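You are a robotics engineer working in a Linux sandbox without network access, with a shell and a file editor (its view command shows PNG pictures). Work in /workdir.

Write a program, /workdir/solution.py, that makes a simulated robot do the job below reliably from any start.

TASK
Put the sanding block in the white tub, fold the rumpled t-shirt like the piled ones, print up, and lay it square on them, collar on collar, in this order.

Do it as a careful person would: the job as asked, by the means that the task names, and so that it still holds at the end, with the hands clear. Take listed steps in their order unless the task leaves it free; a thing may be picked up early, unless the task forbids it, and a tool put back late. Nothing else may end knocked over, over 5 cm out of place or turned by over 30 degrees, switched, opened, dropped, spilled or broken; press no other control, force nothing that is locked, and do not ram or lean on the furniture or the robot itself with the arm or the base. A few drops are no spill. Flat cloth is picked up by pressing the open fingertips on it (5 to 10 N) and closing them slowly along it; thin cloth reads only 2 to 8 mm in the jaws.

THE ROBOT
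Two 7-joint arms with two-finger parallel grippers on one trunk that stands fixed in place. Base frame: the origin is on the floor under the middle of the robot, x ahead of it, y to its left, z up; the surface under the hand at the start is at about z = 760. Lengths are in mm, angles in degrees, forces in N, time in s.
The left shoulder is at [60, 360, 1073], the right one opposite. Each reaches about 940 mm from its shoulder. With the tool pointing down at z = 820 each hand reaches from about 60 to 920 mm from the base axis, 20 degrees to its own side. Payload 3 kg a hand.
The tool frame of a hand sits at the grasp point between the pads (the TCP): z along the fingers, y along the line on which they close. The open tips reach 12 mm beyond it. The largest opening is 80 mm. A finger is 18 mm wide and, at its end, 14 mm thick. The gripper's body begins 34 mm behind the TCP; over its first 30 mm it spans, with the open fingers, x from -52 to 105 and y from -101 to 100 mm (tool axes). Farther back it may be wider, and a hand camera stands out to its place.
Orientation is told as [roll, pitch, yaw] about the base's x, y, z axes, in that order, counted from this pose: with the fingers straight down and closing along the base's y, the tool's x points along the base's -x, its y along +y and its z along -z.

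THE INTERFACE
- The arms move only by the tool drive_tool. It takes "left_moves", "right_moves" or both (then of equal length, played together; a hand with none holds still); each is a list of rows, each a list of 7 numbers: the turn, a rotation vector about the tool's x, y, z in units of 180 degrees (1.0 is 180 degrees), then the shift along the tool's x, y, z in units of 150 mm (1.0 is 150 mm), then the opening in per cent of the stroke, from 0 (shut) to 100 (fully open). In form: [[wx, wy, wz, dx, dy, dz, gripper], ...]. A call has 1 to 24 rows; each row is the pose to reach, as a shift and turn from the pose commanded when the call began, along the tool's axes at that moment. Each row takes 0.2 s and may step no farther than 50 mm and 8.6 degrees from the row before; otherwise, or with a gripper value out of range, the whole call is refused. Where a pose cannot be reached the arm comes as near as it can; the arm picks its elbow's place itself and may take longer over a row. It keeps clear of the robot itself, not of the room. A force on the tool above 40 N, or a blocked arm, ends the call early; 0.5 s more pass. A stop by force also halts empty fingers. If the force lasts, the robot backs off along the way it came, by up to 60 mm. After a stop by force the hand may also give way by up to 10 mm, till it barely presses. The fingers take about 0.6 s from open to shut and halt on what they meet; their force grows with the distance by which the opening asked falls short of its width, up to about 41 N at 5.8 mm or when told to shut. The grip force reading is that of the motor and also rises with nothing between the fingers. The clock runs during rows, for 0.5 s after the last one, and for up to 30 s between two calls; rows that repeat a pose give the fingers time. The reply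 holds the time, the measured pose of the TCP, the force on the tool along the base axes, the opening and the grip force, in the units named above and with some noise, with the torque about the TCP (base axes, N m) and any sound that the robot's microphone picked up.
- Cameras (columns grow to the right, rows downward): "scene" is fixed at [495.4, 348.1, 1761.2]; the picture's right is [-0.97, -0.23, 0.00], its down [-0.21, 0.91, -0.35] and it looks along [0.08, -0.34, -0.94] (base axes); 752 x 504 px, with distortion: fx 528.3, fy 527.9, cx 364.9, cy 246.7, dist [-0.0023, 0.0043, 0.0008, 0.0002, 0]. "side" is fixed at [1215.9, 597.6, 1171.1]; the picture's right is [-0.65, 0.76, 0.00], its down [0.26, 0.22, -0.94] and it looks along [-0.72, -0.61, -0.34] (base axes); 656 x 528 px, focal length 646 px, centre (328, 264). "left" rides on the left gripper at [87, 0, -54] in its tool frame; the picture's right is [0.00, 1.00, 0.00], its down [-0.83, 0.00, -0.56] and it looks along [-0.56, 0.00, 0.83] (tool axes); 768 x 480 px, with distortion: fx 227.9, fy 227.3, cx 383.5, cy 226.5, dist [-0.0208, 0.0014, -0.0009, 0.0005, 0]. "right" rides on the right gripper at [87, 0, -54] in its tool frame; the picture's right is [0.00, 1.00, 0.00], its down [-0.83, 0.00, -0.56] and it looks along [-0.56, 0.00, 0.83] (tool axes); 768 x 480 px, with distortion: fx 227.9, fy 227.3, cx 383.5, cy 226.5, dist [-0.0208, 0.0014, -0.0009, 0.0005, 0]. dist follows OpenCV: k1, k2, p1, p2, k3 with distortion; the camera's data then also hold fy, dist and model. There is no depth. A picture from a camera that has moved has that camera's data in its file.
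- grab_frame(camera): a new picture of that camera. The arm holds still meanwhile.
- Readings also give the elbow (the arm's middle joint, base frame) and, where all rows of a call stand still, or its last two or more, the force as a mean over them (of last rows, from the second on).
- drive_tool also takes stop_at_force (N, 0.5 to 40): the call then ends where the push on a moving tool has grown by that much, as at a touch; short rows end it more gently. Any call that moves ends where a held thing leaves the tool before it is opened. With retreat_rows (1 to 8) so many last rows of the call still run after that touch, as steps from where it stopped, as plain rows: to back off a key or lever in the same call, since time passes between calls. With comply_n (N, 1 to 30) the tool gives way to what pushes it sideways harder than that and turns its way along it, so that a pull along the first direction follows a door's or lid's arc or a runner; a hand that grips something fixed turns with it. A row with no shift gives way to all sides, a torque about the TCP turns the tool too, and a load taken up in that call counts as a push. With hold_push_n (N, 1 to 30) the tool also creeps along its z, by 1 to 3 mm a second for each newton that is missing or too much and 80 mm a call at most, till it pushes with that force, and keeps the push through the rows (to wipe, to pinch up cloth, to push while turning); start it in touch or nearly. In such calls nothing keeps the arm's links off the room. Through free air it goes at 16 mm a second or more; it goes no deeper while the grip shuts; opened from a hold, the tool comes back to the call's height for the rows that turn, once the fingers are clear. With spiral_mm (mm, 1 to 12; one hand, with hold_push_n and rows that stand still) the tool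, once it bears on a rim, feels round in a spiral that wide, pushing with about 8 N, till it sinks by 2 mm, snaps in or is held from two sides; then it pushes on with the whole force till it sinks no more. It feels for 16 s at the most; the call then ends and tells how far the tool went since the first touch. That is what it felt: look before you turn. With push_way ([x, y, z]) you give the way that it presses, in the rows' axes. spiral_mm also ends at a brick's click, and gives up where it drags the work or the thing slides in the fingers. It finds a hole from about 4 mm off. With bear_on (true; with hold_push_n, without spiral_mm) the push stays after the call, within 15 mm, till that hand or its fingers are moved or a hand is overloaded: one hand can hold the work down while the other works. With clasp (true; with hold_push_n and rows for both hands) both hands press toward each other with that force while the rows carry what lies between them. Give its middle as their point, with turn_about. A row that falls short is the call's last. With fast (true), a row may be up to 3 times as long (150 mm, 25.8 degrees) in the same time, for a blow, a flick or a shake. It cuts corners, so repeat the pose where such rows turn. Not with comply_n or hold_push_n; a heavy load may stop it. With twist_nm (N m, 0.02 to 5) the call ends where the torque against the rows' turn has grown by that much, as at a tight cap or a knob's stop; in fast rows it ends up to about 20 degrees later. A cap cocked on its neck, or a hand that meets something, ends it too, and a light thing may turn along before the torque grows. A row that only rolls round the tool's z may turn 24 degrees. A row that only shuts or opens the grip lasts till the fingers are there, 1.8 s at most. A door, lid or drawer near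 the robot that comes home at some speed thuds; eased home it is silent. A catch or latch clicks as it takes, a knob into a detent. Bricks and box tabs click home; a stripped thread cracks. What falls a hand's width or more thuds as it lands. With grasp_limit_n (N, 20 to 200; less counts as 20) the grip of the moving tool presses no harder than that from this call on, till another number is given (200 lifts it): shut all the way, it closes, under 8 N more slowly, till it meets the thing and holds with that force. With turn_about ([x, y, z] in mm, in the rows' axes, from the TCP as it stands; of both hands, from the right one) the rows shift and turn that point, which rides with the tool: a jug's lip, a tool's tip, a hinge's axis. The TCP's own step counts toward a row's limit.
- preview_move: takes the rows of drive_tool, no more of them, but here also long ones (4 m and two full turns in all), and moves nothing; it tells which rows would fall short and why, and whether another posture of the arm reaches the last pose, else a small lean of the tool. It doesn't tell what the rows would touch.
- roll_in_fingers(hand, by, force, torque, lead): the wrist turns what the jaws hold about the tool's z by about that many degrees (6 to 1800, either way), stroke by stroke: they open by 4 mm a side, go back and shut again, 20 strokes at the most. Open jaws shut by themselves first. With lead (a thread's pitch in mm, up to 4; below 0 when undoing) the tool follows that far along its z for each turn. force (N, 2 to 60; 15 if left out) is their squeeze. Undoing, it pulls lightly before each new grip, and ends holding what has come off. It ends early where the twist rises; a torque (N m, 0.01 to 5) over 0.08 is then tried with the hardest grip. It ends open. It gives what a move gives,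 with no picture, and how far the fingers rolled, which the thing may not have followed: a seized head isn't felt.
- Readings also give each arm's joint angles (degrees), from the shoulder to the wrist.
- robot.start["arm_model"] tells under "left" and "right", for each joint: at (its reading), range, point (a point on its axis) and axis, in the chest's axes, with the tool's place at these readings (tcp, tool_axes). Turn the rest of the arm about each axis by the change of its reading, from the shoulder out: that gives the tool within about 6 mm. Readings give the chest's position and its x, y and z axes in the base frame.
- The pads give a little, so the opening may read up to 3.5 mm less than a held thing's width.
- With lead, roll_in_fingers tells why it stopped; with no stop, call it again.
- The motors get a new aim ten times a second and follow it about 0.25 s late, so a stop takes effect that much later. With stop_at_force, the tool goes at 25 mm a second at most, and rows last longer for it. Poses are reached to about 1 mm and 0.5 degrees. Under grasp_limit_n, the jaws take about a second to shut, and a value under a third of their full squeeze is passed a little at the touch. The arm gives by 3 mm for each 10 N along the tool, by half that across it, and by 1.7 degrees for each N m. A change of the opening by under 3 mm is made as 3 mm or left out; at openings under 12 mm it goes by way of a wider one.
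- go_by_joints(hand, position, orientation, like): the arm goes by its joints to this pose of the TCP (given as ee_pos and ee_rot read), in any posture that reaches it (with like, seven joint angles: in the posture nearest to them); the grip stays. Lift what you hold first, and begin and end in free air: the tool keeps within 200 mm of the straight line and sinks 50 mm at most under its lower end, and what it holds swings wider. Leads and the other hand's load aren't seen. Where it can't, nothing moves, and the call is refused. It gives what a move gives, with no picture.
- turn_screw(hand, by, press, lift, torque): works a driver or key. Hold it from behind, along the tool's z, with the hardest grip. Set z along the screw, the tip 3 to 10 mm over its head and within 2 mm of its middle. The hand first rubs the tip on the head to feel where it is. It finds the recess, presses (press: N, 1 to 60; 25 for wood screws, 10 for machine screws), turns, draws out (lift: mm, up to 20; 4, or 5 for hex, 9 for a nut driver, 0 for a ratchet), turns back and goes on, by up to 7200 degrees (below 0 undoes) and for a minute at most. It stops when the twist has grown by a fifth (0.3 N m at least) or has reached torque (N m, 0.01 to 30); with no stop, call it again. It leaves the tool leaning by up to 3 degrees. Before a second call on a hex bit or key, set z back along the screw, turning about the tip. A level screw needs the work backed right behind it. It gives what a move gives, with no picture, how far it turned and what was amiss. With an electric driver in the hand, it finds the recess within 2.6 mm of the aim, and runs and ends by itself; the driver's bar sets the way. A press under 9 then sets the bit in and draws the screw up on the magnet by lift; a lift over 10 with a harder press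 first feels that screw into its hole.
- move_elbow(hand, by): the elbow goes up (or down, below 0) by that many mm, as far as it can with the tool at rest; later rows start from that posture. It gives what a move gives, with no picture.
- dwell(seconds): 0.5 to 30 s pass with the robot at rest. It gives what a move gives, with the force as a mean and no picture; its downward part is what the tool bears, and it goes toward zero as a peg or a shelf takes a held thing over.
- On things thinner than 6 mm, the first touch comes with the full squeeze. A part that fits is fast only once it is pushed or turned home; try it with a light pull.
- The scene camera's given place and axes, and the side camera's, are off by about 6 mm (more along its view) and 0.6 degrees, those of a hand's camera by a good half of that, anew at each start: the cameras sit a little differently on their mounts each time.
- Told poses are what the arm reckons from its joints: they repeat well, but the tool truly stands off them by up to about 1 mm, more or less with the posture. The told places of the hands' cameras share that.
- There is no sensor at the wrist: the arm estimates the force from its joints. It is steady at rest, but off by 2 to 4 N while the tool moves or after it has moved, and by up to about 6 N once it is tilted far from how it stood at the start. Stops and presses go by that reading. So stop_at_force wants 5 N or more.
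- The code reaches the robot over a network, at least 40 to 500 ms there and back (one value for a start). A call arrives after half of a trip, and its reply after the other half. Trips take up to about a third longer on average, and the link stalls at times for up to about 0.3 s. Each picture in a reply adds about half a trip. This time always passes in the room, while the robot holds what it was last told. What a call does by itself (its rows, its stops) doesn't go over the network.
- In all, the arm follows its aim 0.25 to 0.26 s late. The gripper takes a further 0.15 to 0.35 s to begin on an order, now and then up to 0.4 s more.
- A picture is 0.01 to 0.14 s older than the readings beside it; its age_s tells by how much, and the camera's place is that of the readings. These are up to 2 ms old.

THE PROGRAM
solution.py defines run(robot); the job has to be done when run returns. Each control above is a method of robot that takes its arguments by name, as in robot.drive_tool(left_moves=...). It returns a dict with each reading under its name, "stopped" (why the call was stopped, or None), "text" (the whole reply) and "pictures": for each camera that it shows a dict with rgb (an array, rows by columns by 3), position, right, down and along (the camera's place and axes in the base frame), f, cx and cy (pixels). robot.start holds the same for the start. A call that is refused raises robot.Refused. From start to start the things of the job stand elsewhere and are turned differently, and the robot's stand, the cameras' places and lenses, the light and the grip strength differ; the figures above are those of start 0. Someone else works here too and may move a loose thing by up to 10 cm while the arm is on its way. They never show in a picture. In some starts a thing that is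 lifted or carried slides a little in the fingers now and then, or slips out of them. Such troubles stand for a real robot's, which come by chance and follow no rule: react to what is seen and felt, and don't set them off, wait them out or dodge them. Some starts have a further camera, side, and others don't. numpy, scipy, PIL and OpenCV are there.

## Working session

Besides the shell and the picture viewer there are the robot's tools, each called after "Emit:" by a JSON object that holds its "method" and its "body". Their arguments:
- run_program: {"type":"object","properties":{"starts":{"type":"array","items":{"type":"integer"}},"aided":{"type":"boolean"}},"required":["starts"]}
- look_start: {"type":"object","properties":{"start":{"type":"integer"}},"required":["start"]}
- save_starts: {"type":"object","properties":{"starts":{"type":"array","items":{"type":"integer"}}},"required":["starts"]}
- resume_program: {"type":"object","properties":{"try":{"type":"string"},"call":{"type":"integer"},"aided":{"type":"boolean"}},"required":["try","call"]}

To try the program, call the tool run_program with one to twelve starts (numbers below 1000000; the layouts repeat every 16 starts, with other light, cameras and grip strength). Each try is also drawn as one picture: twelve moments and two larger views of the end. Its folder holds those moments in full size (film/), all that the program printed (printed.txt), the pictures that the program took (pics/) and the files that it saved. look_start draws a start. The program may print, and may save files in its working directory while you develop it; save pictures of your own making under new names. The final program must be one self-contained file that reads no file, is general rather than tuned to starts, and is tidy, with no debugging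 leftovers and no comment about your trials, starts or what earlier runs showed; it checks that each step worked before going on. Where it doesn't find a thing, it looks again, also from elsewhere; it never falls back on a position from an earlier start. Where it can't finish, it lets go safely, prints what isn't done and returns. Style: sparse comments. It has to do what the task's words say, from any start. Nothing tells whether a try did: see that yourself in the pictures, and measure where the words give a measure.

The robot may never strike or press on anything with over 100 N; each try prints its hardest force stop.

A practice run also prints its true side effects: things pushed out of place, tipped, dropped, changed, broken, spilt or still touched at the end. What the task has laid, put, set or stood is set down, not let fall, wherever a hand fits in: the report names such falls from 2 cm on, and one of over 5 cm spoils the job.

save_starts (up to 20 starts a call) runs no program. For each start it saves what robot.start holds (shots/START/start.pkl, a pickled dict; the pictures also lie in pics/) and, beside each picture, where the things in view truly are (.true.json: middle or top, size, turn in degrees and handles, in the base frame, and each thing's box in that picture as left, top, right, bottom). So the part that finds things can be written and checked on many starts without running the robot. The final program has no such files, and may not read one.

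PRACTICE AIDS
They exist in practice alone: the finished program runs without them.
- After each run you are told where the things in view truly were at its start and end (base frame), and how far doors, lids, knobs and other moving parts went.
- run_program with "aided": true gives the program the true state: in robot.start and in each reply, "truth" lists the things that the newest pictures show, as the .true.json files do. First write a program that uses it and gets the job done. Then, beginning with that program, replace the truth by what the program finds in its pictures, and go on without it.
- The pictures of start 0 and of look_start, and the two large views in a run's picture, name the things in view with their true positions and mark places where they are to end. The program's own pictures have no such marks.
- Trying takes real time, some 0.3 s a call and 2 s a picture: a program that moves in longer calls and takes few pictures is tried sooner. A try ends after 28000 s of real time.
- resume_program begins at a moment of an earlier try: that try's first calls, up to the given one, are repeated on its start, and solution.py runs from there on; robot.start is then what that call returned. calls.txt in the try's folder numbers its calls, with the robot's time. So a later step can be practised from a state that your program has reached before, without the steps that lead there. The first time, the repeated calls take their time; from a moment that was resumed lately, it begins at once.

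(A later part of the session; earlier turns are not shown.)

```bash
cd /workdir; cat src/d_job.py
```

```text
PARKING = {"left": ((380, 360, 1130), (300, 640, 1130)), "right": ((380, -360, 1130), (560, -390, 1130), (420, -370, 1350))}


class Job:
    def __init__(self, robot):
        self.arms = Arms(robot)
        self.room = None
        self.picked = {}
        self.stacked = False

    def note(self, *words):  #DEV
        a = self.arms  #DEV
        show = lambda w: np.round(w).astype(int).tolist() if isinstance(w, (float, np.ndarray)) else [show(x) for x in w] if isinstance(w, (tuple, list)) else w  #DEV
        log("[%.0f]" % a.last["time"], *[show(w) for w in words])  #DEV

    def status(self, tag):  #DEV
        a = self.arms  #DEV
        self.note(tag, *["%s%s w%.1f" % (h[0], str(np.round(a.at[h][:6]).astype(int).tolist()).replace(" ", ""), a.width(h)) for h in HANDS if a.at[h][6] < 79])  #DEV

    # Moving about

    def follow(self, *legs, step=45.0):
        rows = eased(self.arms.at, legs, step)
        if rows is None:
            raise Trouble("a path leads out of reach")
        if self.room and rows and "right" in rows[0]:
            right = self.arms.linkage["right"]
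            track = right.track(self.arms.joints("right"), [row["right"] for row in [self.arms.at, *rows]])
            tight = [(right.balls(q)[:, 1] - RADII).min() < self.room.wall + 16 for q in track[1:]]
            if any(tight):
                log("{wall}", end=" ")  #DEV
                self.arms.move(*rows[:tight.index(True)])
                rows = rows[tight.index(True):]
                self.settle(rows)
        self.arms.move(*rows)

    def settle(self, legs):
        """Sets the elbows so that the arms get through these legs upright and clear of the wall."""
        arms = self.arms
        rows = [dict(arms.at)] + [{**arms.at, **row} for row in eased(arms.at, legs, 45) or []]
        for h in HANDS:
            posture, _ = arms.linkage[h].course([row[h] for row in rows], self.room.wall, arms.joints(h))
            if posture is not None:
                log("{%s %.0f>%.0f}" % (h[0], np.degrees(arms.joints(h)[2]), np.degrees(posture[2])), end=" ")  #DEV
                arms.swivel(h, posture)

    def travel(self, goals, onward=()):
        """Takes empty hands to their goals, ready for the onward legs; a hand without a goal stands back."""
        arms, room = self.arms, self.room
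        leave, options = aloft(arms.at), []
        apart = {h: state((460, 260 * SIDE[h]), TABLE + 280, 0, 80) for h in HANDS}
        for ends in itertools.product(*([goals[h]] if h in goals else [state(p, p[2], 0, 80) for p in PARKING[h]] for h in HANDS)):
            end = dict(zip(HANDS, ends))
            over, high = aloft(end)[::-1]
            there = room.margin(over, [high, end, *onward])
            for middle in ([over], [apart, over]) if there > 0 else ():
                margin = min(there, room.margin(leave[-1], middle))
                options.append((margin - 2 * len(options), margin, middle, [high, end]))
                if margin >= min(there, 20):
                    break
            if options and options[-1][1] >= 20:
                break
        _, margin, middle, descent = max(options, key=lambda o: o[0], default=(0, -1, None, None))
        if margin < 20: log("{m%.0f}" % margin, end=" ")  #DEV
        if margin < 0:
            raise Blocked("the arms have no room for that move")
        self.follow(*leave)
        self.settle(middle)
        self.follow(*middle)
        self.settle([*descent, *onward])
        self.follow(*descent)

    def overhead(self, xy, height=360, h=None):
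        """A view of a place from above."""
        h = h or ("left" if xy[1] > 60 else "right")
        for tilt in (20, 12, 4, -4):
            s = state((xy[0] + 40 - 7 * (20 - tilt), xy[1]), TABLE + height, 0, 80, leaning((-1, 0), tilt))
            if stretch(h, s) < 700:
                break
        self.travel({h: s})
        return self.arms.look(h)

    def survey(self):
        table = tub = pile = None
        for x, y, height, tilt in ((480, 215, 520, 17), (600, 260, 400, 10), (430, 180, 580, 17), (520, 300, 330, 0)):
            self.follow({h: state((x, y * SIDE[h]), TABLE + height, 0, 80, leaning((-1, 0), tilt)) for h in HANDS})
            views = {h: self.arms.look(h) for h in HANDS}
            table = table or find_table(views["right"])
            if table:
                region = (GRID[..., 0] > table[0]) & (GRID[..., 0] < table[2] + 100) & (GRID[..., 1] > table[1] + 450)
                for view in views.values():
                    tub, pile = tub or find_tub(view, region), pile or find_pile(view, region)
                self.note("survey", table, tub, pile)  #DEV
                if tub and pile:
                    self.room = Room(table, tub, pile, self.arms.linkage)
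                    return views["right"]
        raise Trouble("the table, the tub and the pile were not all found")

    def holds(self, h):
        return self.arms.at[h][6] == 0 and self.arms.width(h) > 0.6

    def let_go(self, brush=LEVEL, opening=22):
        """Opens the shut hands and lifts them, first brushing the pinched edge flat."""
        at = {h: changed(s, opening=opening) for h, s in self.arms.at.items() if s[6] < opening}
        if at:
            self.arms.go(at)
            self.follow({h: changed(s, xy=s[:2] + brush, up=5) for h, s in at.items()},
                        {h: changed(s, xy=s[:2] + 1.5 * brush, up=50) for h, s in at.items()}, step=16)

    def free_hands(self):
        """After a mishap, puts back what the hands still hold and lifts them."""
        arms = self.arms
        back = {h: changed(s, opening=0) for h, s in self.picked.items() if arms.at[h][6] == 0}
        if any(self.holds(h) for h in back):
            high = {h: max(arms.at[h][2], s[2] + min(200, gap(s[:2], arms.at[h][:2]))) for h, s in back.items()}
            with suppress(Trouble):
                self.follow({h: changed(arms.at[h], z=z) for h, z in high.items()},
                            {h: changed(s, z=high[h]) for h, s in back.items()},
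                            {h: changed(s, up=4 if arms.width(h) > 20 else 25) for h, s in back.items()}, step=25)
        self.let_go(opening=80 if any(arms.width(h) > 20 for h in back) else 30)

    # The sanding block

    def block_path(self, h, block, spots):
        """Pick and place states that keep the block level, for the best of the (place, yaw, height) spots."""
        centre, yaw, size = block
        z = TABLE + size[2] - 11

        def cost(s):
            near = reaching(h, s, level=True)
            return np.inf if near is None or gap(near, s) > 0 else self.room.risk(h, [changed(s, up=100), s], hollow=True)

        options = []
        for tilt, (grip_yaw, _) in itertools.product(range(-18, 19, 6), yaws(h, yaw)):
            pick = state(centre, z, grip_yaw, min(80, size[1] + 25), leaning(way(grip_yaw), tilt))
            base = cost(pick) + abs(tilt)
            for rank, (xy, spot_yaw, rise) in enumerate(spots if base < np.inf else []):
                place = state(xy, z + rise, spot_yaw, 0, leaning(way(spot_yaw), tilt))
                options.append((base + cost(place) + rank + abs(grip_yaw - spot_yaw) / 30, pick, place))
        best = min(options, key=lambda o: o[0], default=(np.inf,))
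        return best[1:] if best[0] < np.inf else None

    def tub_spots(self):
        centre, yaw = self.room.tub
        yaw = wrap(yaw + 90, 180)
        return [(centre + way(yaw) * d, yaw, 4) for d in (24, 16, 8)]

    def relay_spots(self, view):
        """Free places where the right hand can leave the block for the left."""
        taken = morph(view.cloth(TABLE + 5), cv2.MORPH_DILATE, 150)
        room = self.room
        places = [np.array([x, y]) for x in np.arange(room.near + 100, room.back - 80, 40) for y in np.arange(-260, 60, 40)]
        places = [p for p in places if not sample(taken, p[None])[0] and room.clearance(state(p, TIP, -30, 80)) > 30]
        places.sort(key=lambda p: gap(p, SHOULDER["left"][:2]))
        return [(p, angle_of(p - SHOULDER["left"][:2]), 0) for p in places[:4]]

    def grip_block(self, h, block, spots):
        """Picks the block up; returns the state in which to set it down."""
        arms = self.arms
        for _ in range(4):
            path = self.block_path(h, block, spots)
            if path is None:
                raise Trouble("the block is out of reach")
            self.travel({h: changed(path[0], up=75)}, [{h: changed(s, z=CRUISE)} for s in path])
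            seen = find_block(arms.look(h), self.room.top())
            self.note("block", block[:2], "close", seen and seen[:2])  #DEV
            if seen is None:
                raise Trouble("the block is no longer where it was")
            moved, block = gap(seen[0], block[0]) > 12 or abs(wrap(seen[1] - block[1], 180)) > 12, seen
            if not moved:
                break
        path = self.block_path(h, block, spots)
        if moved or path is None:
            raise Trouble("the block does not stay in reach")
        pick, place = path
        if abs(pick[3] - arms.at[h][3]) > 30:
            self.travel({h: changed(pick, up=75)})
        arms.move({h: changed(pick, up=40)}, {h: pick}, step=15)
        arms.go({h: changed(pick, opening=0)})
        self.picked = {h: pick}
        self.status("block gripped")  #DEV
        if abs(arms.width(h) - block[2][1] + 2) > 6:
            arms.go({h: changed(arms.at[h], opening=80)})
            raise Trouble("the fingers did not close on the block")
        self.follow({h: changed(pick, z=CRUISE + 10, opening=0)}, step=30)
        return place

    def over_tub(self, h, place):
        """Checks from above where the tub is; returns the state that sets the held block into it."""
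        room = self.room
        for back, height in ((50, 250), (110, 330)):
            self.follow({h: changed(place, xy=room.tub[0] - [back, 0], z=TABLE + height)}, step=35)
            tub = find_tub(self.arms.look(h), np.linalg.norm(GRID - room.tub[0], axis=2) < 330)
            self.note("tub close", tub)  #DEV
            if tub:
                room.tub = tub
                break
        tilt = -place[4:6] @ across(way(place[3]))
        options = [reaching(h, state(xy, place[2], yaw, 0, leaning(way(yaw), tilt))) for xy, yaw, _ in self.tub_spots()]
        return max((s for s in options if s is not None), key=lambda s: room.clearance(s, hollow=True), default=place)

    def set_block(self, h, place):
        """Lowers the held block till it touches, and lets go only if that is at the right height."""
        arms = self.arms
        self.follow({h: changed(place, z=CRUISE + 10)}, {h: changed(place, up=30)}, step=25)
        stopped = arms.go({h: changed(place, up=-8)}, stop_at_force=6)
        self.status("block down %s" % (stopped or "")[:30])  #DEV
        if arms.at[h][2] > place[2] + 14:
            raise Trouble("the block met something on the way down")
        arms.go({h: changed(arms.at[h], opening=min(80, arms.width(h) + 18))})
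        self.follow({h: changed(arms.at[h], z=CRUISE)}, step=30)

    def put_block(self, view):
        room = self.room
        for attempt in range(8):
            block = find_block(view, room.top() | filled(rectangle(*room.tub, *TUB[:2])))
            if block is None:
                view = self.overhead((room.near + 250, room.right + 300 * (1 + attempt % 3)), 420)
                continue
            offset = (block[0] - room.tub[0]) @ np.array([way(room.tub[1]), across(way(room.tub[1]))]).T
            if (np.abs(offset) < np.array(TUB[:2]) / 2 - 20).all():
                return
            try:
                if self.block_path("left", block, self.tub_spots()):
                    place = self.grip_block("left", block, self.tub_spots())
                    self.set_block("left", self.over_tub("left", place))
                    view = self.overhead(room.tub[0] - [110, 0], h="left")
                else:
                    self.set_block("right", self.grip_block("right", block, self.relay_spots(view)))
                    view = self.arms.look("right")
            except Trouble as trouble:
                print("block:", trouble)
                self.free_hands()
                view = self.overhead(block[0], 420)
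        raise Trouble("the sanding block is not in the tub")

    # Laying the shirt out

    def shirt(self, near=None, z=TABLE + 5):
        """An overhead view with the whole shirt in it, and its outline."""
        room = self.room
        middle = np.array([room.near + 220, room.right + 420])
        for xy, height in ((middle if near is None else near, 360), (middle, 480), (middle + [60, 200], 480), (middle - [0, 150], 480)):
            view = self.overhead(xy, height)
            pile = view.shadow(rectangle(*room.pile, PILE[0] + 36, PILE[1] + 30), TABLE + 9, TABLE + PILE[2], z)
            outline = find_shirt(view, room.top() & ~filled(pile), z)
            if outline is not None:
                return view, outline
        raise Trouble("the shirt is not in sight")

    def approach(self, plans):
        """Hovers over the start of the first plan that the arms have room for, and returns its legs."""
        for legs in itertools.islice(plans, 8):
            with suppress(Blocked):
                self.travel({h: changed(s, up=70) for h, s in legs[0].items()}, legs)
                return legs
        raise Blocked("the hands cannot get there")

    def pinch(self, wishes, onward, outline=None):
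        """Pinches the cloth where a close look shows it; returns the legs to follow and how far each pinch was shifted."""
        arms = self.arms
        goals, *legs = self.approach(self.room.plans(wishes, onward))
        shifts = {h: find_shift(arms.look(h), s[:2], wishes[h].floor, outline) for h, s in goals.items()}
        self.note("shift", *shifts.values())  #DEV
        if any(shift is None for shift in shifts.values()):
            raise Trouble("the shirt has moved")
        self.picked = {h: changed(s, xy=s[:2] + shifts[h]) for h, s in goals.items()}
        empty = self.picked
        for wider in (0, 10, 20):
            arms.move({h: changed(s, up=10, opening=s[6] + wider) for h, s in empty.items()}, step=25)
            still = {h: arms.at[h] for h in empty}
            arms.go(*[still] * 3, {h: changed(s, opening=0) for h, s in still.items()}, hold_push_n=7)
            self.status("pinched")  #DEV
            empty = {h: s for h, s in self.picked.items() if not self.holds(h)}
            if not empty:
                return legs, shifts
            arms.move({h: changed(arms.at[h], up=12) for h in empty})
        raise Trouble("a pinch took no cloth")

    def drag(self, xy, floor=TABLE):
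        """Lifts the shirt by one place and drags it down to the left, across the middle of the table."""
        room = self.room
        h, first = ("left", 330) if xy[1] > -60 else ("right", 170)
        path = ((first, 470), (first, 400), (540, 30))
        legs, _ = self.pinch({h: Wish(xy, 90, 90, 50, floor=floor)}, lambda h, s: [changed(s, z=TABLE + 380, opening=0)] + [
            state((room.near + 200, room.right + y), TABLE + z, s[3], 0) for y, z in path])
        self.follow(*legs, step=35)
        self.let_go()

    def spread_by_tips(self, outline, apex):
        """Lifts the heap by two of its tips, pulls them apart and drags it down flat."""
        arms, room = self.arms, self.room
        tips = dict(zip(HANDS, sorted(tips_of(outline, apex), key=lambda p: -p[1])))
        grips = {h: grip_point(outline, tips[h], 17) for h in HANDS}

        def held(h, x, z, span):
            return state((room.near + x, room.right + 410 + SIDE[h] * span / 2), TABLE + z, 0, 0)

        span = max(gap(*tips.values()), 290)
        legs, _ = self.pinch({h: Wish(xy, angle_of(out), 90, 42) for h, (xy, out) in grips.items()},
                             lambda h, s: [changed(s, up=120, opening=0), held(h, 200, 440, span)])
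        self.follow(*legs, step=35)
        stopped = arms.go({h: held(h, 200, 440, 560) for h in HANDS}, stop_at_force=7)
        span = gap(arms.at["left"][:2], arms.at["right"][:2]) - 20
        self.status("taut %.0f %s" % (span + 20, (stopped or "")[30:60]))  #DEV
        if not all(self.holds(h) for h in HANDS):
            raise Trouble("the shirt slipped from a hand")
        path = ((200, 440), (400, 340), (420, 300), (390, 250), (120, 30))
        self.follow(*[{h: held(h, x, z, span) for h in HANDS} for x, z in path], step=35)
        self.let_go()

    def hang_by_hem(self, outline, hem):
        """Lifts the shirt by the corners of its hem and drags it down flat, collar toward the robot."""
        room, frame = self.room, hem_frame(hem)
        facing = 1 if abs(wrap(frame.heading)) < 100 else -1
        points = {h: frame.at(15, facing * SIDE[h] * (gap(*hem) / 2 - 12)) for h in HANDS}
        span = np.clip(gap(*points.values()), 262, 282)
        y = min(room.tub[0][1] - TUB[0] / 2 - 255, room.pile[0][1] - 385)
        x = np.clip(750, room.near + 385, room.near + 408)

        def onward(h, s):
            turn = s[3] - wrap(frame.heading + 90 * (1 - facing))
            path = ((280, 480), (370, 470), (370, 430), (335, 370), (80, 70), (0, 20))
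            return [changed(s, up=40, opening=0), changed(s, xy=s[:2] + 60 * frame.u, up=190, opening=0)] + [
                state((x - back, y + SIDE[h] * span / 2), TABLE + z, turn, 0) for back, z in path]

        legs, _ = self.pinch({h: Wish(points[h], frame.heading + 90, 90, 30) for h in HANDS}, onward, outline)
        self.follow(*legs, step=30)
        self.let_go()

    def lay_out(self, near=None):
        """Spreads the shirt out face down; returns its frame and outline."""
        hung = blocked = False
        tries = 0
        for _ in range(16):
            view, outline = self.shirt(near)
            near = None
            hem = find_hem(view, outline)
            frame = hem and lies_flat(outline, hem)
            face_up = hung and (view.berries(TABLE + 5) & inside(outline)).sum() * CELL ** 2 > 500
            self.note("lay_out", hem, frame and frame.heading, face_up)  #DEV
            if frame and hung and not face_up:
                return frame, outline
            try:
                if blocked:
                    self.drag(middle_of(outline))
                elif frame and face_up:
                    u, v = sleeve_of(outline, frame, -1, 0)
                    self.drag(frame.at(u, 18 - v))
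                elif hem:
                    self.hang_by_hem(outline, hem)
                else:
                    self.spread_by_tips(outline, apex=tries > 0)
                hung, tries = bool(hem) and not (blocked or frame and face_up), 0 if hem or blocked else tries + 1
                blocked = False
            except Trouble as trouble:
                print("spreading:", trouble)
                hung, blocked = False, isinstance(trouble, Blocked)
                self.free_hands()
        raise Trouble("the shirt could not be spread out")

    # Folding

    def fold(self, wishes, ends, brush, outline):
        """Pinches the cloth and takes it over an arch to the ends, each (place, height, lean, sway)."""
        def onward(h, s):
            xy, z, lean, sway = ends[h]
            return arch(s, state(xy, TABLE + z, s[3], 0, lean), 0.42 * gap(xy, s[:2]), sway)

        legs, shifts = self.pinch(wishes, onward, outline)
        self.follow(*[{h: changed(s, xy=s[:2] + shifts[h]) for h, s in leg.items()} for leg in legs], step=24)
        self.status("folded")  #DEV
        self.let_go(brush)

    def fold_side(self, frame, outline, side):
        """Folds one side onto the back, then whatever of it still lies out; returns the new outline."""
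        own, other = HANDS[::side]
        hem_line, sleeve_line = edge_of(outline, frame, side, 25, 205)[[0, -1]] - [56, 48]
        for attempt in range(4):
            edge = edge_of(outline, frame, side, 25, 405)
            self.note("edge", edge, frame.of(find_neck(outline, frame)))  #DEV
            body = np.median(edge[6:10])
            u, v = sleeve_of(outline, frame, side, 0.55 if attempt == 0 else 0)
            wishes, ends = {}, {}
            if edge[0] > hem_line + 25:
                wishes[own] = Wish(frame.at(25, side * (edge[0] - 10)), frame.heading + 90, 30, 26)
                ends[own] = (frame.at(25, side * (2 * hem_line - edge[0] + 10)), 22, LEVEL, LEVEL)
            h = other if wishes else own
            if v > sleeve_line + 45:
                wishes[h] = Wish(frame.at(u - 8, side * (v - 11)), frame.heading + 90, 90, 28)
                ends[h] = (frame.at(u - 8, side * (2 * sleeve_line - v + 11)), 32, LEVEL, leaning(side * frame.v, 18))
            elif v > body + 10 and not wishes:
                wishes[h] = Wish(frame.at(u, side * max(body + 12, v - 10)), frame.heading, 15, 36)
                ends[h] = (frame.at(u, side * (135 - v)), 38, LEVEL, LEVEL)
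            if not wishes or attempt == 3:
                break
            self.fold(wishes, ends, -20 * side * frame.v, outline)
            _, outline = self.shirt()
        if edge[:-1].min() < 70 or edge.max() > 118 or edge.max() > np.median(edge) + 16:
            raise Trouble("a side did not fold straight")
        return outline

    def fold_hem(self, frame, outline):
        """Folds the lower half of the strip onto the upper one."""
        u, v = frame.of(outline)
        wishes, ends = {}, {}
        for h in HANDS:
            out = SIDE[h] * (edge_of(outline, frame, SIDE[h], 20, 20)[0] - 18)
            edge = u[np.abs(v - out) < 8].min()
            wishes[h] = Wish(frame.at(edge + 12, out), frame.heading, 45, 36, leaning(frame.u, 4))
            ends[h] = (frame.at(u.max() - 92 - edge, out), 50, leaning(-frame.v, 15 * (h == "left")), LEVEL)
        self.fold(wishes, ends, 8 * frame.u, outline)

    def pat(self, spots, floor, heading, opening):
        """Presses the cloth flat with the fingertips."""
        paths = []
        for h, turn in itertools.product(HANDS, (0, 90, -90)):
            states = [reaching(h, state(xy, floor + 12, heading + turn, opening), level=True) for xy in spots]
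            if all(s is not None for s in states):
                paths.append((max(np.linalg.norm(s[4:6]) for s in states) + abs(turn) / 10, h, states))
        for _, h, states in sorted(paths, key=lambda p: p[0]):
            try:
                self.travel({h: changed(states[0], up=70)}, [{h: s} for s in states])
            except Blocked:
                continue
            stopped = self.arms.go(*[{h: changed(s, up=up)} for s in states for up in (36, 36, 0, 0, 36)], step=48)
            self.status("patted %s" % stopped)  #DEV
            return self.follow({h: changed(self.arms.at[h], up=40)})

    def fold_shirt(self, frame, outline):
        """Folds the flat shirt; returns the outline of the packet."""
        for side in (-1, 1):
            outline = self.fold_side(frame, outline, side)
        self.pat([frame.at(u, 0) for u in (360, 325, 290, 255)], TABLE + 8, frame.heading, 72)
        self.fold_hem(frame, outline)
        _, outline = self.shirt(frame.at(300, 0), TABLE + 15)
        u, _ = frame.of(outline)
        edges = np.array([edge_of(outline, frame, side, u.min() + 20, u.max() - 35) for side in (1, -1)])
        width, bulge = np.median(edges, axis=1).sum(), (edges.max(1) - np.median(edges, axis=1)).max()
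        self.note("packet", u.min(), np.ptp(u), edges); tshirt(self)  #DEV
        if not (198 < np.ptp(u) < 250 and 165 < width < 214 and bulge < 16):
            raise Trouble("the folded shirt is out of shape")
        return outline

    # Stacking

    def stack(self, frame, outline):
        """Lifts the folded shirt by its closed end, drags it down onto the pile and checks how it lies."""
        room = self.room
        above = room.pile[0]
        before = self.overhead(above, 340, "left")
        room.pile = find_pile(before, np.linalg.norm(GRID - above, axis=2) < 260) or room.pile
        self.note("pile", room.pile)  #DEV
        u, v = frame.of(outline)
        sides = v[u < u.min() + 70].max(), v[u < u.min() + 70].min()
        middle, half = np.mean(sides), (sides[0] - sides[1]) / 2 - 22
        ends = {h: u[np.abs(v - middle - SIDE[h] * half) < 8].min() for h in HANDS}
        pile = Frame(room.pile[0] + 5 * way(room.pile[1]), room.pile[1])
        last = 38 - (u.max() - np.mean([*ends.values()])) / 2

        def onward(h, s):
            turn = s[3] + wrap(pile.heading - frame.heading)
            lift = [state(s[:2] + d * frame.u, TABLE + z, s[3], 0) for d, z in ((10, 80), (50, 170), (80, 250), (80, 320))]
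            return lift + [state(pile.at(-d, SIDE[h] * half), TABLE + PILE[2] + z, turn, 0)
                           for d, z in ((112, 275), (112, 195), (50, 170), (last + 45, 110), (last, 32))]

        wishes = {h: Wish(frame.at(ends[h] + 12, middle + SIDE[h] * half), frame.heading, 30, 48, leaning(frame.u, 5)) for h in HANDS}
        legs, _ = self.pinch(wishes, onward, outline)
        self.follow(*legs[:5], step=30)
        if not all(self.holds(h) for h in HANDS):
            raise Trouble("the folded shirt slipped from a hand")
        self.stacked = True
        self.follow(*legs[5:], step=30)
        self.status("laid")  #DEV
        self.let_go(18 * pile.u, 32)
        self.pat([pile.at(u, v * (-1) ** k) for k, u in enumerate((90, 50, 10, -30)) for v in (44, -44)], TABLE + PILE[2] + 10, pile.heading, 30)

        after = self.overhead(above, 340, "left")
        shift = print_shift(before, after, room.pile)
        found = blobs(morph(after.cloth(TABLE + PILE[2] + 8), cv2.MORPH_OPEN, 6) & (np.linalg.norm(GRID - pile.origin, axis=2) < 170), 20000)
        reach = np.abs(pile.of(found[0])).max(1) if found else None
        self.note("on pile", shift, reach); tshirt(self)  #DEV
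        if shift is None or reach is None or (np.abs(np.add(shift, (15, 0, 0))) > (24, 24, 10)).any() or (reach > (136, 116)).any():
            raise Trouble("the shirt does not lie square on the pile")

    def put_shirt(self, view):
        room = self.room
        found = blobs(view.cloth(TABLE + 20) & room.top() & (GRID[..., 1] < room.pile[0][1] - 110), 10000)
        near = found[0].mean(0) if found else None
        for _ in range(4):
            try:
                if self.stacked:
                    self.drag(room.pile[0] - [30, 40], TABLE + PILE[2] + 8)
                    self.stacked = False
                frame, outline = self.lay_out(near)
                return self.stack(frame, self.fold_shirt(frame, outline))
            except Trouble as trouble:
                print("shirt:", trouble)
                log("TROUBLE", trouble)  #DEV
                if STOP: raise  #DEV
                self.free_hands()
                near = None
        raise Trouble("the shirt could not be folded and stacked neatly")
```

```bash
cd /workdir; cat src/b_vis.py src/c_plan.py
```

```text
# Seeing. Pictures are mapped onto horizontal planes, in a grid whose rows run along x.

CELL = 2.0
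ORIGIN = np.array([100.0, -760.0])
GRID = ORIGIN + CELL * np.indices((500, 720)).transpose(1, 2, 0)


def to_mm(pixels):
    return ORIGIN + CELL * np.asarray(pixels, float).reshape(-1, 2)[:, ::-1]


def to_pixels(points):
    return ((np.asarray(points, float) - ORIGIN) / CELL)[..., ::-1]


def sample(layer, points):
    uv = to_pixels(np.reshape(points, (-1, 1, 2))).astype(np.float32)
    values = cv2.remap(layer.astype(np.float32), uv[..., 0], uv[..., 1], cv2.INTER_LINEAR)
    return values.reshape(np.shape(points)[:-1])


def filled(points):
    mask = np.zeros(GRID.shape[:2], np.uint8)
    hull = cv2.convexHull(np.round(to_pixels(points) * 16).astype(np.int32))
    return cv2.fillConvexPoly(mask, hull, 1, cv2.LINE_8, 4) > 0


def morph(mask, operation, diameter):
    n = 2 * int(diameter / CELL / 2) + 1
    return cv2.morphologyEx(mask.astype(np.uint8), operation, cv2.getStructuringElement(cv2.MORPH_ELLIPSE, (n, n))) > 0


def blobs(mask, least):
    """Outlines of the patches of at least that area, largest first."""
    found = cv2.findContours(mask.astype(np.uint8), cv2.RETR_EXTERNAL, cv2.CHAIN_APPROX_NONE)[0]
    return sorted((o for o in map(to_mm, found) if area(o) >= least), key=area, reverse=True)


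def area(outline):
    return cv2.contourArea(outline.astype(np.float32))


def inside(outline):
    mask = np.zeros(GRID.shape[:2], np.uint8)
    return cv2.fillPoly(mask, [np.round(to_pixels(outline)).astype(np.int32)], 1) > 0


def bounding(outline):
    """Centre, yaw of the long side, length and width of the smallest rectangle."""
    centre, (a, b), yaw = cv2.minAreaRect(outline.astype(np.float32))
    return np.array(centre), yaw + 90 * (b > a), max(a, b), min(a, b)


def corners_of(box):
    return np.array(list(itertools.product(*box)), float)


class View:
    """A picture of a hand camera, with its colours measured against the tablecloth."""

    def __init__(self, picture, hand, opening, tint=None):
        self.picture = picture
        self.eye = np.asarray(picture["position"], float)
        rgb = cv2.GaussianBlur(picture["rgb"].astype(np.float32), (0, 0), 0.6) + 6
        seen = np.ones(rgb.shape[:2], np.uint8)
        own = [((-55, 36), (-104, 104), (-45, -32))]
        for side in (1, -1):
            own.append(((-13, 13), side * (opening / 2 + np.array([-3, 22])), (-15, 15)))
            own.append(((-16, 18), side * (opening / 2 + np.array([2, 42])), (-40, -12)))
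        for box in own:
            uv = self.project(hand[:3] + corners_of(box) @ axes(hand).T, bent=False)
            cv2.fillConvexPoly(seen, cv2.convexHull(uv.astype(np.int32)), 0)
        red, yellow = np.log(rgb[..., 0] / rgb[..., 1]), np.log(rgb[..., 1] / rgb[..., 2])
        self.image = np.dstack([red, yellow, rgb[..., :2].max(-1), seen])
        self.planes = {}
        red, yellow, light, seen = self.plane(TABLE)
        pale = seen & (np.abs(yellow) < 0.3) & (np.abs(red) < 0.3) & (GRID[..., 1] > -450) & (GRID[..., 0] < 750)
        pale &= (light > 0.6 * np.percentile(light[pale], 95)) & (light < 252)
        self.tint = tint or (np.median(red[pale]), np.median(yellow[pale]))
        self.image = (self.image - [*self.tint, 0, 0]) / [1, 1, np.median(light[pale]), 1]
        self.planes = {}

    def project(self, points, bent=True):
        c = self.picture
        d = points - self.eye
        depth = np.maximum(d @ c["along"], 1.0)
        x, y = d @ c["right"] / depth, d @ c["down"] / depth
        if bent:
            k1, k2, p1, p2, k3 = c.get("dist", np.zeros(5))
            r2 = np.minimum(x * x + y * y, 5.0)
            k = 1 + r2 * (k1 + r2 * (k2 + r2 * k3))
            x, y = x * k + 2 * p1 * x * y + p2 * (r2 + 2 * x * x), y * k + p1 * (r2 + 2 * y * y) + 2 * p2 * x * y
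        return np.stack([c["cx"] + c["f"] * x, c["cy"] + c.get("fy", c["f"]) * y], -1)

    def plane(self, z):
        """Redness, yellowness, brightness and visibility of the plane at height z."""
        if z not in self.planes:
            uv = self.project(np.dstack([GRID, np.full(GRID.shape[:2], z)])).clip(-1e4, 1e4).astype(np.float32)
            top = cv2.remap(self.image.astype(np.float32), uv[..., 0], uv[..., 1], cv2.INTER_LINEAR)
            self.planes[z] = top[..., 0], top[..., 1], top[..., 2], top[..., 3] > 0.99
        return self.planes[z]

    def cloth(self, z):
        red, yellow, light, seen = self.plane(z)
        plain = seen & (yellow > 0.4) & (yellow > 1.5 * red) & (light > 0.2)
        printed = (yellow > 0.25) | (red > 0.25)
        return plain | printed & morph(plain, cv2.MORPH_CLOSE, 50)

    def berries(self, z):
        red, yellow, light, seen = self.plane(z)
        return seen & (red > 0.36) & (red > 0.75 * yellow) & (light > 0.4)

    def shadow(self, outline, z_low, z_high, z):
        """Where an upright prism appears on the plane at height z."""
        return np.vstack([self.eye[:2] + (outline - self.eye[:2]) * (self.eye[2] - z) / (self.eye[2] - h)
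                          for h in (z_low, z_high)])

    def fit_box(self, mask, known, size, centre, yaw, taper=0.0):
        """Fits a box that stands on the table to a mask at the height of its top."""
        top = TABLE + size[2]
        gain = np.where(mask, 1, -1) * known

        def covered(q):
            foot = rectangle(q[:2], q[2], size[0] - taper, size[1] - taper)
            return filled(np.vstack([rectangle(q[:2], q[2], *size[:2]), self.shadow(foot, TABLE, TABLE, top)]))

        best = np.array([*centre, yaw])
        score = gain[covered(best)].sum()
        for step in (16, 8, 4, 2, 1):
            better = True
            while better:
                better = False
                for move in np.vstack([np.eye(3), -np.eye(3)]) * [1, 1, 100 / size[0]] * step:
                    new = gain[covered(best + move)].sum()
                    if new > score:
                        best, score, better = best + move, new, True
        model = covered(best) & known
        match = (model & mask).sum() / max((model | mask & known).sum(), 1)
        return best[:2], best[2], match * min(1.0, known[covered(best)].mean() / 0.6)


def find_table(view):
    """The table's near edge, its right end and the front of what stands at its back."""
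    _, _, light, seen = view.plane(TABLE)
    light = np.ma.array(light, mask=~seen)
    x, y = GRID[:, 0, 0], GRID[0, :, 1]

    def rise(profile, places):
        jump = (profile[8:] - profile[:-8]).filled(0)
        k = np.convolve(jump, np.hanning(7), "same").argmax()
        return places[k + 4] if jump[k] > 0.12 else None

    near = rise(np.ma.median(light[x < 560][:, np.abs(y) < 350], axis=1), x)
    if near is None:
        return None
    right = rise(np.ma.median(light[(x > near + 20) & (x < near + 280)][:, y < -350], axis=0), y)
    if right is None:
        return None
    dark = morph(light.filled(1) < 0.42, cv2.MORPH_OPEN, 6) & (GRID[..., 0] > near + 350)
    dark = dark[:, (y > right + 100) & (y < right + 600)]
    if dark.any(0).sum() < 20:
        return None
    return near, right, np.percentile(x[dark.argmax(0)][dark.any(0)], 25)


def find_tub(view, region):
    """Centre and yaw of the tub, which is whiter than the tablecloth."""
    red, yellow, light, seen = view.plane(TABLE + TUB[2])
    known = seen & (red < 0.3) & (yellow < 0.4)
    fits = []
    for level in (0.075, 0.055, 0.1):
        white = known & region & (cv2.GaussianBlur(red, (0, 0), 2) > level) & (yellow < 0.2) & (light > 0.35)
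        white = morph(morph(morph(white, cv2.MORPH_OPEN, 14), cv2.MORPH_CLOSE, 14), cv2.MORPH_OPEN, 50)
        for outline in blobs(white, 25000)[:4]:
            centre, yaw, length, _ = bounding(outline)
            if length < 480:
                fits += [view.fit_box(inside(outline), known, TUB, centre, yaw + turn, 30) for turn in (0, 90)]
        if any(f[2] > 0.92 for f in fits):
            break
    best = max(fits, key=lambda f: f[2], default=None)
    if best: log("tubfit %.2f" % best[2], end=" ")  #DEV
    return best[:2] if best and best[2] > 0.82 else None


def find_pile(view, region):
    """Centre of the pile and the direction of its collars."""
    z = TABLE + PILE[2]
    fits = []
    for outline in blobs(morph(view.cloth(z) & region, cv2.MORPH_OPEN, 14), 25000):
        berries = view.berries(z) & inside(outline)
        centre, yaw, length, width = bounding(outline)
        if berries.sum() * CELL ** 2 > 300 and area(outline) > 0.8 * length * width:
            fit = max((view.fit_box(inside(outline), view.plane(z)[3], PILE, centre, yaw + turn, 16) for turn in (0, 90)),
                      key=lambda f: f[2])
            away = (fit[0] - GRID[berries].mean(0)) @ way(fit[1])
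            fits.append((fit[0], wrap(fit[1] + 180 * (away < 0)), fit[2]))
    best = max(fits, key=lambda f: f[2], default=None)
    return best[:2] if best and best[2] > 0.85 else None


def find_block(view, region):
    """Centre, yaw and size of the block as it lies, flat or on its side."""
    fits = []
    for size in (BLOCK, (BLOCK[0], BLOCK[2], BLOCK[1])):
        red, yellow, light, seen = view.plane(TABLE + size[2])
        red, yellow = cv2.GaussianBlur(red, (0, 0), 1), cv2.GaussianBlur(yellow, (0, 0), 1)
        cork = seen & (red > 0.15) & (yellow > 0.13) & (yellow < 1.7 * red) & (light > 0.15)
        for outline in blobs(morph(cork, cv2.MORPH_OPEN, 12), 1500):
            centre, yaw, length, _ = bounding(outline)
            if length < 150 and region[inside(outline)].mean() > 0.5 and np.median(red[inside(outline)]) > 0.23:
                fit = max((view.fit_box(inside(outline), seen, size, centre, yaw + turn) for turn in (0, 90)),
                          key=lambda f: f[2])
                fits.append((fit[0], fit[1], size, fit[2] - 0.08 * (size != BLOCK)))
    best = max(fits, key=lambda f: f[3], default=None)
    return best[:3] if best and best[3] > 0.68 else None


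def find_shirt(view, region, z):
    """Outline of the shirt, or None unless all of it is in view."""
    found = blobs(morph(view.cloth(z) & region, cv2.MORPH_OPEN, 4), 12000)
    if not found or sample(~view.plane(z)[3], found[0]).mean() > 0.01:
        return None
    return found[0]


def tips_of(outline, apex):
    """The two points farthest apart; with apex, the point farthest from their line and its opposite."""
    hull = cv2.convexHull(outline.astype(np.float32))[:, 0].astype(float)
    spans = np.linalg.norm(hull[:, None] - hull, axis=2)
    i, j = np.unravel_index(spans.argmax(), spans.shape)
    if apex:
        i = np.abs((hull - hull[i]) @ across(hull[j] - hull[i])).argmax()
    return hull[i], hull[spans[i].argmax()]


def middle_of(outline):
    depth = cv2.distanceTransform(inside(outline).astype(np.uint8), cv2.DIST_L2, 3)
    return GRID[np.unravel_index(depth.argmax(), depth.shape)]


def grip_point(outline, tip, depth):
    """A point that far inside the cloth from a tip, and the direction in which the tip points."""
    near = GRID[inside(outline) & (np.linalg.norm(GRID - tip, axis=2) < 2 * depth + 6)]
    out = unit(tip - near.mean(0))
    return tip - depth * out, out


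def fit_line(points):
    vx, vy, x, y = cv2.fitLine(points.astype(np.float32), cv2.DIST_HUBER, 0, 0.01, 0.01)[:, 0].astype(float)
    return np.array([x, y]), np.array([vx, vy])


def crossing(a, b):
    (p, u), (q, v) = a, b
    return p + u * ((q - p) @ across(v)) / (u @ across(v))


def even(outline, spacing=3.0):
    """The outline at even steps, counter-clockwise."""
    ring = np.vstack([outline, outline[:1]])
    if cv2.contourArea(outline.astype(np.float32), True) < 0:
        ring = ring[::-1]
    run = np.r_[0, np.cumsum(np.linalg.norm(np.diff(ring, axis=0), axis=1))]
    at = np.arange(0, run[-1], spacing)
    return np.stack([np.interp(at, run, ring[:, k]) for k in (0, 1)], 1)


def find_hem(view, outline):
    """The corners of the hem: the ends of a straight, stitched edge with square ends."""
    ring = even(outline)
    n = len(ring)
    light = np.log(view.plane(TABLE + 5)[2] + 0.05)
    before, after = ring - np.roll(ring, 10, 0), np.roll(ring, -10, 0) - ring
    bend = wrap(np.degrees(np.arctan2(after[:, 1], after[:, 0]) - np.arctan2(before[:, 1], before[:, 0])))
    peaks = [i for i in range(n) if bend[i] > 30 and bend[i] >= bend[np.arange(i - 6, i + 7) % n].max()]
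    best = None
    for i, j in itertools.permutations(peaks, 2):
        a, b = ring[i], ring[j]
        count = (j - i) % n
        if not 225 < gap(a, b) < 335 or count * 3 > 1.3 * gap(a, b):
            continue
        edge = ring[(i + np.arange(count)) % n]
        inward = across(unit(b - a))
        bow = np.abs((edge - a) @ inward).max()
        slant = [abs(wrap(angle_of(ring[k % n] - c) - angle_of(inward))) for k, c in ((i - 28, a), (j + 28, b))]
        profile = np.array([np.median(sample(light, edge[6:-6] + inward * d)) for d in range(5, 28, 2)])
        stitch = np.median(profile) - profile[1:7].min()
        cost = bow / 12 + sum(slant) / 35 + abs(gap(a, b) - 303) / 35 - min(stitch, 0.1) / 0.05
        if best is None or cost < best[0]:
            best = cost, a, b
    if best: log("hemcost %.1f" % best[0], end=" ")  #DEV
    return best[1:] if best and best[0] < 3.0 else None


def hem_frame(hem):
    return Frame((hem[0] + hem[1]) / 2, angle_of(hem[1] - hem[0]) - 90)


def find_neck(outline, frame):
    """The point midway between the tips of the collar."""
    u, v = frame.of(outline)
    middle = np.median(v[u > u.max() - 30])
    tips = []
    for side in (1, -1):
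        half = (side * (v - middle) > 12) & (side * (v - middle) < 85)
        if not half.any():
            return frame.at(u.max(), middle)
        tips.append(outline[half & (u > u[half].max() - 2.5)].mean(0))
    return np.mean(tips, 0)


def edge_of(outline, frame, side, first, last):
    """How far out the cloth reaches on one side, at steps of 20 along the frame."""
    u, v = frame.of(outline)
    return np.array([(side * v[np.abs(u - at) < 10]).max(initial=-1000) for at in np.arange(first, last + 1, 20)])


def lies_flat(outline, hem):
    """The frame through the middles of hem and neck, if the shirt lies spread out."""
    frame = hem_frame(hem)
    neck = find_neck(outline, frame)
    square, frame = frame.heading, Frame(frame.origin, angle_of(frame.origin - neck))
    body = np.array([edge_of(outline, frame, side, 30, 210) for side in (1, -1)])
    shoulders = np.array([edge_of(outline, frame, side, 290, 350) for side in (1, -1)])
    log("flat? len %.0f skew %.0f body %.0f..%.0f sh %.0f" % (gap(neck, frame.origin), wrap(square - frame.heading), body.min(), body.max(), shoulders.min()), end=" ")  #DEV
    if 408 < gap(neck, frame.origin) < 455 and abs(wrap(square - frame.heading)) < 5:
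        if 136 < body.min() and body.max() < 176 and shoulders.min() > 135:
            return frame
    return None


def sleeve_of(outline, frame, side, slant):
    """How far along and how far out a sleeve reaches; the slant favours its upper end."""
    u, v = frame.of(outline)
    score = np.where(u > 200, side * v + slant * u, 0)
    return np.array([u, side * v])[:, score > score.max() - 3].mean(1)


def find_shift(view, xy, floor, outline):
    """How far the cloth around a place lies from its outline, or None if it is not there."""
    cloth, seen = view.cloth(floor + 5), view.plane(floor + 5)[3]
    near = seen & (np.linalg.norm(GRID - xy, axis=2) < (8 if outline is None else 45))
    if outline is None or not near.any():
        return None if near.any() and cloth[near].mean() < 0.3 else np.zeros(2)
    expected, (rows, columns) = inside(outline), np.nonzero(near)
    wrong, *shift = min(((cloth[near] != expected[rows - a, columns - b]).mean() + 0.006 * np.hypot(a, b), a, b)
                        for a, b in itertools.product(range(-7, 8), repeat=2))
    log("w%.2f" % wrong, end=" ")  #DEV
    return CELL * np.array(shift) if wrong < 0.2 else None


def print_shift(before, after, pile):
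    """How far along and across, and how much turned, the print on top lies from the pile's own."""
    def print_of(view, height, turn, border):
        frame = Frame(pile[0], pile[1] + turn)
        u, v = np.meshgrid(np.arange(-50 - border, 71 + border, CELL), np.arange(-76 - border, 77 + border, CELL), indexing="ij")
        return cv2.GaussianBlur(sample(view.berries(TABLE + height), frame.at(u[..., None], v[..., None])), (0, 0), 3)

    pattern = print_of(before, PILE[2], 0, 0)
    fits = [(cv2.minMaxLoc(cv2.matchTemplate(print_of(after, PILE[2] + 24, turn, 40), pattern, cv2.TM_CCOEFF_NORMED)), turn)
            for turn in range(-18, 19, 3)]
    (_, match, _, (column, row)), turn = max(fits, key=lambda f: f[0][1])
    log("match %.2f" % match, end=" ")  #DEV
    return (CELL * row - 40, CELL * column - 40, turn) if match > 0.55 else None


# Planning. The robot keeps clear only of its own arms, so every path is checked here.

GRIPPER = (((-33, 33), (-102, 102), (-130, -34)),  # body
           ((-53, 108), (-30, 30), (-100, -42)),  # camera and plug
           ((-55, 55), (-55, 55), (-300, -130)))  # wrist

Wish = namedtuple("Wish", "xy closing slack opening lean floor", defaults=(LEVEL, TABLE))


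def skin(box, spacing=22):
    ticks = [np.linspace(lo, hi, 2 + int((hi - lo) / spacing)) for lo, hi in box]
    points = np.array(list(itertools.product(*ticks)))
    return points[(points[:, :, None] == np.array(box)).any((1, 2))]


SKIN = np.vstack([skin(box) for box in GRIPPER])


def distance_to_box(points, box):
    low, high = np.array(box, float).T
    out = np.maximum(low - points, points - high)
    return (np.linalg.norm(np.maximum(out, 0), axis=1) + np.minimum(out.max(1), 0)).min()


def between_hands(a, b):
    if gap(a[:2], b[:2]) > 330:
        return 100.0
    points = (a[:3] + SKIN @ axes(a).T - b[:3]) @ axes(b)
    return min(distance_to_box(points, box) for box in GRIPPER)


def stretch(h, s):
    """How far the arm's wrist is from its shoulder."""
    z = axes(s)[:, 2]
    wrist = s[:3] - 207 * z - SHOULDER[h]
    return gap(wrist, 88 * unit(wrist - (wrist @ z) * z))


def twist(h, s):
    """How far the hand is turned outward from the line of its arm."""
    return SIDE[h] * (s[3] - angle_of(s[:3] - 207 * axes(s)[:, 2] - SHOULDER[h]))


def reaching(h, s, level=False):
    """The nearest state in reach, or None; with level the yaw stays and both tips stay at one height."""
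    out = unit(s[:2] - SHOULDER[h][:2]) if stretch(h, s) > 450 else way(180)
    if level:
        out = way(s[3]) * np.sign(way(s[3]) @ out)
    for degrees in range(0, 50 if level else 62, 2):
        leant = s.copy()
        leant[4:6] += leaning(out, degrees)
        if 222 < stretch(h, leant) < 709:
            excess = twist(h, leant) - np.clip(twist(h, leant), -192, 104)
            leant[3] -= SIDE[h] * excess
            return None if level and excess else leant
    return None


def eased(start, legs, step):
    """The legs as short steps, each brought into reach; None if that cannot be done."""
    rows = [{h: reaching(h, s) for h, s in row.items()} for row in cut(start, legs, step, repeat=False)]
    return None if any(s is None for row in rows for s in row.values()) else rows


def aloft(at):
    """Legs that take the hands up over everything on the table, and apart if they are close."""
    farther = max(HANDS, key=lambda h: at[h][0]) if abs(at["left"][0] - at["right"][0]) > 150 else None
    high = {h: changed(s, z=max(s[2], CRUISE + 80 * (h == farther))) for h, s in at.items()}
    spread = unit(at["left"][:2] - at["right"][:2]) * max(0, 70 - between_hands(*high.values())) * 0.6
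    return [high, {h: changed(s, xy=s[:2] + SIDE[h] * spread) for h, s in high.items()}]


def yaws(h, wanted, slack=0, step=15):
    """Yaws that the wrist may take, with how far each is from closing the wanted way."""
    turns = [wrap(wanted, 180) + half + d for half in (-360, -180, 0, 180, 360) for d in range(-slack, slack + 1, step)]
    return [(yaw, abs(wrap(yaw - wanted, 180))) for yaw in turns if -250 < SIDE[h] * yaw < 130]


class Room:
    """Where the table, the tub and the pile are."""

    def __init__(self, table, tub, pile, linkage):
        self.near, self.right, self.back = table
        self.wall = self.right - 26
        self.tub, self.pile, self.linkage = tub, pile, linkage

    def solids(self, hollow):
        x, y = TUB[0] / 2, TUB[1] / 2
        high = (0, TABLE + TUB[2])
        walls = [((-x, x), (-y, -y + 6), high), ((-x, x), (y - 6, y), high), ((-x, -x + 6), (-y, y), high), ((x - 6, x), (-y, y), high)]
        yield from ((*self.tub, box) for box in (walls if hollow else [((-x, x), (-y, y), high)]))
        yield *self.pile, ((-110, 115), (-98, 98), (0, TABLE + PILE[2]))
        yield np.zeros(2), 0, ((self.back - 12, 2000), (-2000, self.right + 510), (0, TABLE + 255))  # drying box
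        yield np.zeros(2), 0, ((self.back - 48, 2000), (self.right + 140, self.right + 275), (0, TABLE + 200))  # its handle
        yield np.zeros(2), 0, ((-1000, 2000), (-2000, self.wall), (0, 3000))

    def clearance(self, s, hollow=False):
        points = s[:3] + SKIN @ axes(s).T
        least = points[:, 2].min() - TABLE
        for centre, yaw, box in self.solids(hollow):
            flat = (points[:, :2] - centre) @ np.array([way(yaw), across(way(yaw))]).T
            least = min(least, distance_to_box(np.column_stack([flat, points[:, 2]]), box))
        return least

    def risk(self, h, path, hollow=False):
        """Zero for a path of one hand with room to spare, infinite for one that cannot be taken."""
        rows = eased({h: path[0]}, [{h: s} for s in path], 45)
        if rows is None:
            return np.inf
        least = 20.0
        for row in [{h: path[0]}, *rows]:
            least = min(least, self.clearance(row[h], hollow))
            if least < 4:
                return np.inf
        return 3 * (20 - least)

    def margin(self, start, legs):
        """How far the arms can stay from each other and from the wall along the legs."""
        rows = eased(start, legs, 45)
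        if rows is None:
            return -np.inf
        rows = [start] + [{**start, **row} for row in rows]
        hands = min(between_hands(row["left"], row["right"]) for row in rows)
        if hands < 0:
            return hands
        left, right = (self.linkage[h].course([row[h] for row in rows], self.wall)[1] for h in HANDS)
        apart = np.linalg.norm(left[:, :, None] - right[:, None], axis=3) - RADII - RADII[:, None]
        return min(hands, apart.min() + 20, (right[..., 1] - RADII).min() - self.wall - 4)

    def pinches(self, h, wish, onward):
        """Safe (cost, path) pairs for one hand, each starting with a pinch."""
        options = []
        for yaw, off in yaws(h, wish.closing - 90, wish.slack):
            for extra in (0, 12, -12):
                s = state(wish.xy, wish.floor + 12, yaw, wish.opening, leaning(way(yaw), extra) + wish.lean)
                if (s := reaching(h, s, level=True)) is not None:
                    options.append((off / 3 + abs(yaw) / 30 + np.linalg.norm(s[4:6]), s))
        found = []
        for cost, s in sorted(options, key=lambda o: o[0]):
            path = [s] + onward(h, s)
            if (risk := self.risk(h, path)) < np.inf:
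                found.append((cost + risk + self.risk(h, path[:1]), path))
            if len(found) == 12:
                break
        return found

    def plans(self, wishes, onward):
        """Legs that begin with the pinches wished for, best first."""
        choices = itertools.product(*(self.pinches(h, wish, onward) for h, wish in wishes.items()))
        queue = sorted((sum(c[0] for c in choice), k, len(wishes) == 1, [dict(zip(wishes, leg)) for leg in zip(*(c[1] for c in choice))])
                       for k, choice in enumerate(choices))
        while queue:
            cost, k, checked, legs = heapq.heappop(queue)
            if checked:
                yield legs
            elif (margin := self.margin(legs[0], legs)) > 3:
                heapq.heappush(queue, (cost + 2 * max(0, 20 - margin), k, True, legs))

    def top(self):
        """The part of the table on which the shirt can lie, with a margin over the edge."""
        x, y = GRID[..., 0], GRID[..., 1]
        return (x > self.near - 90) & (x < self.back + 20) & (y > self.right - 20) & (y < self.pile[0][1] + 200)
```

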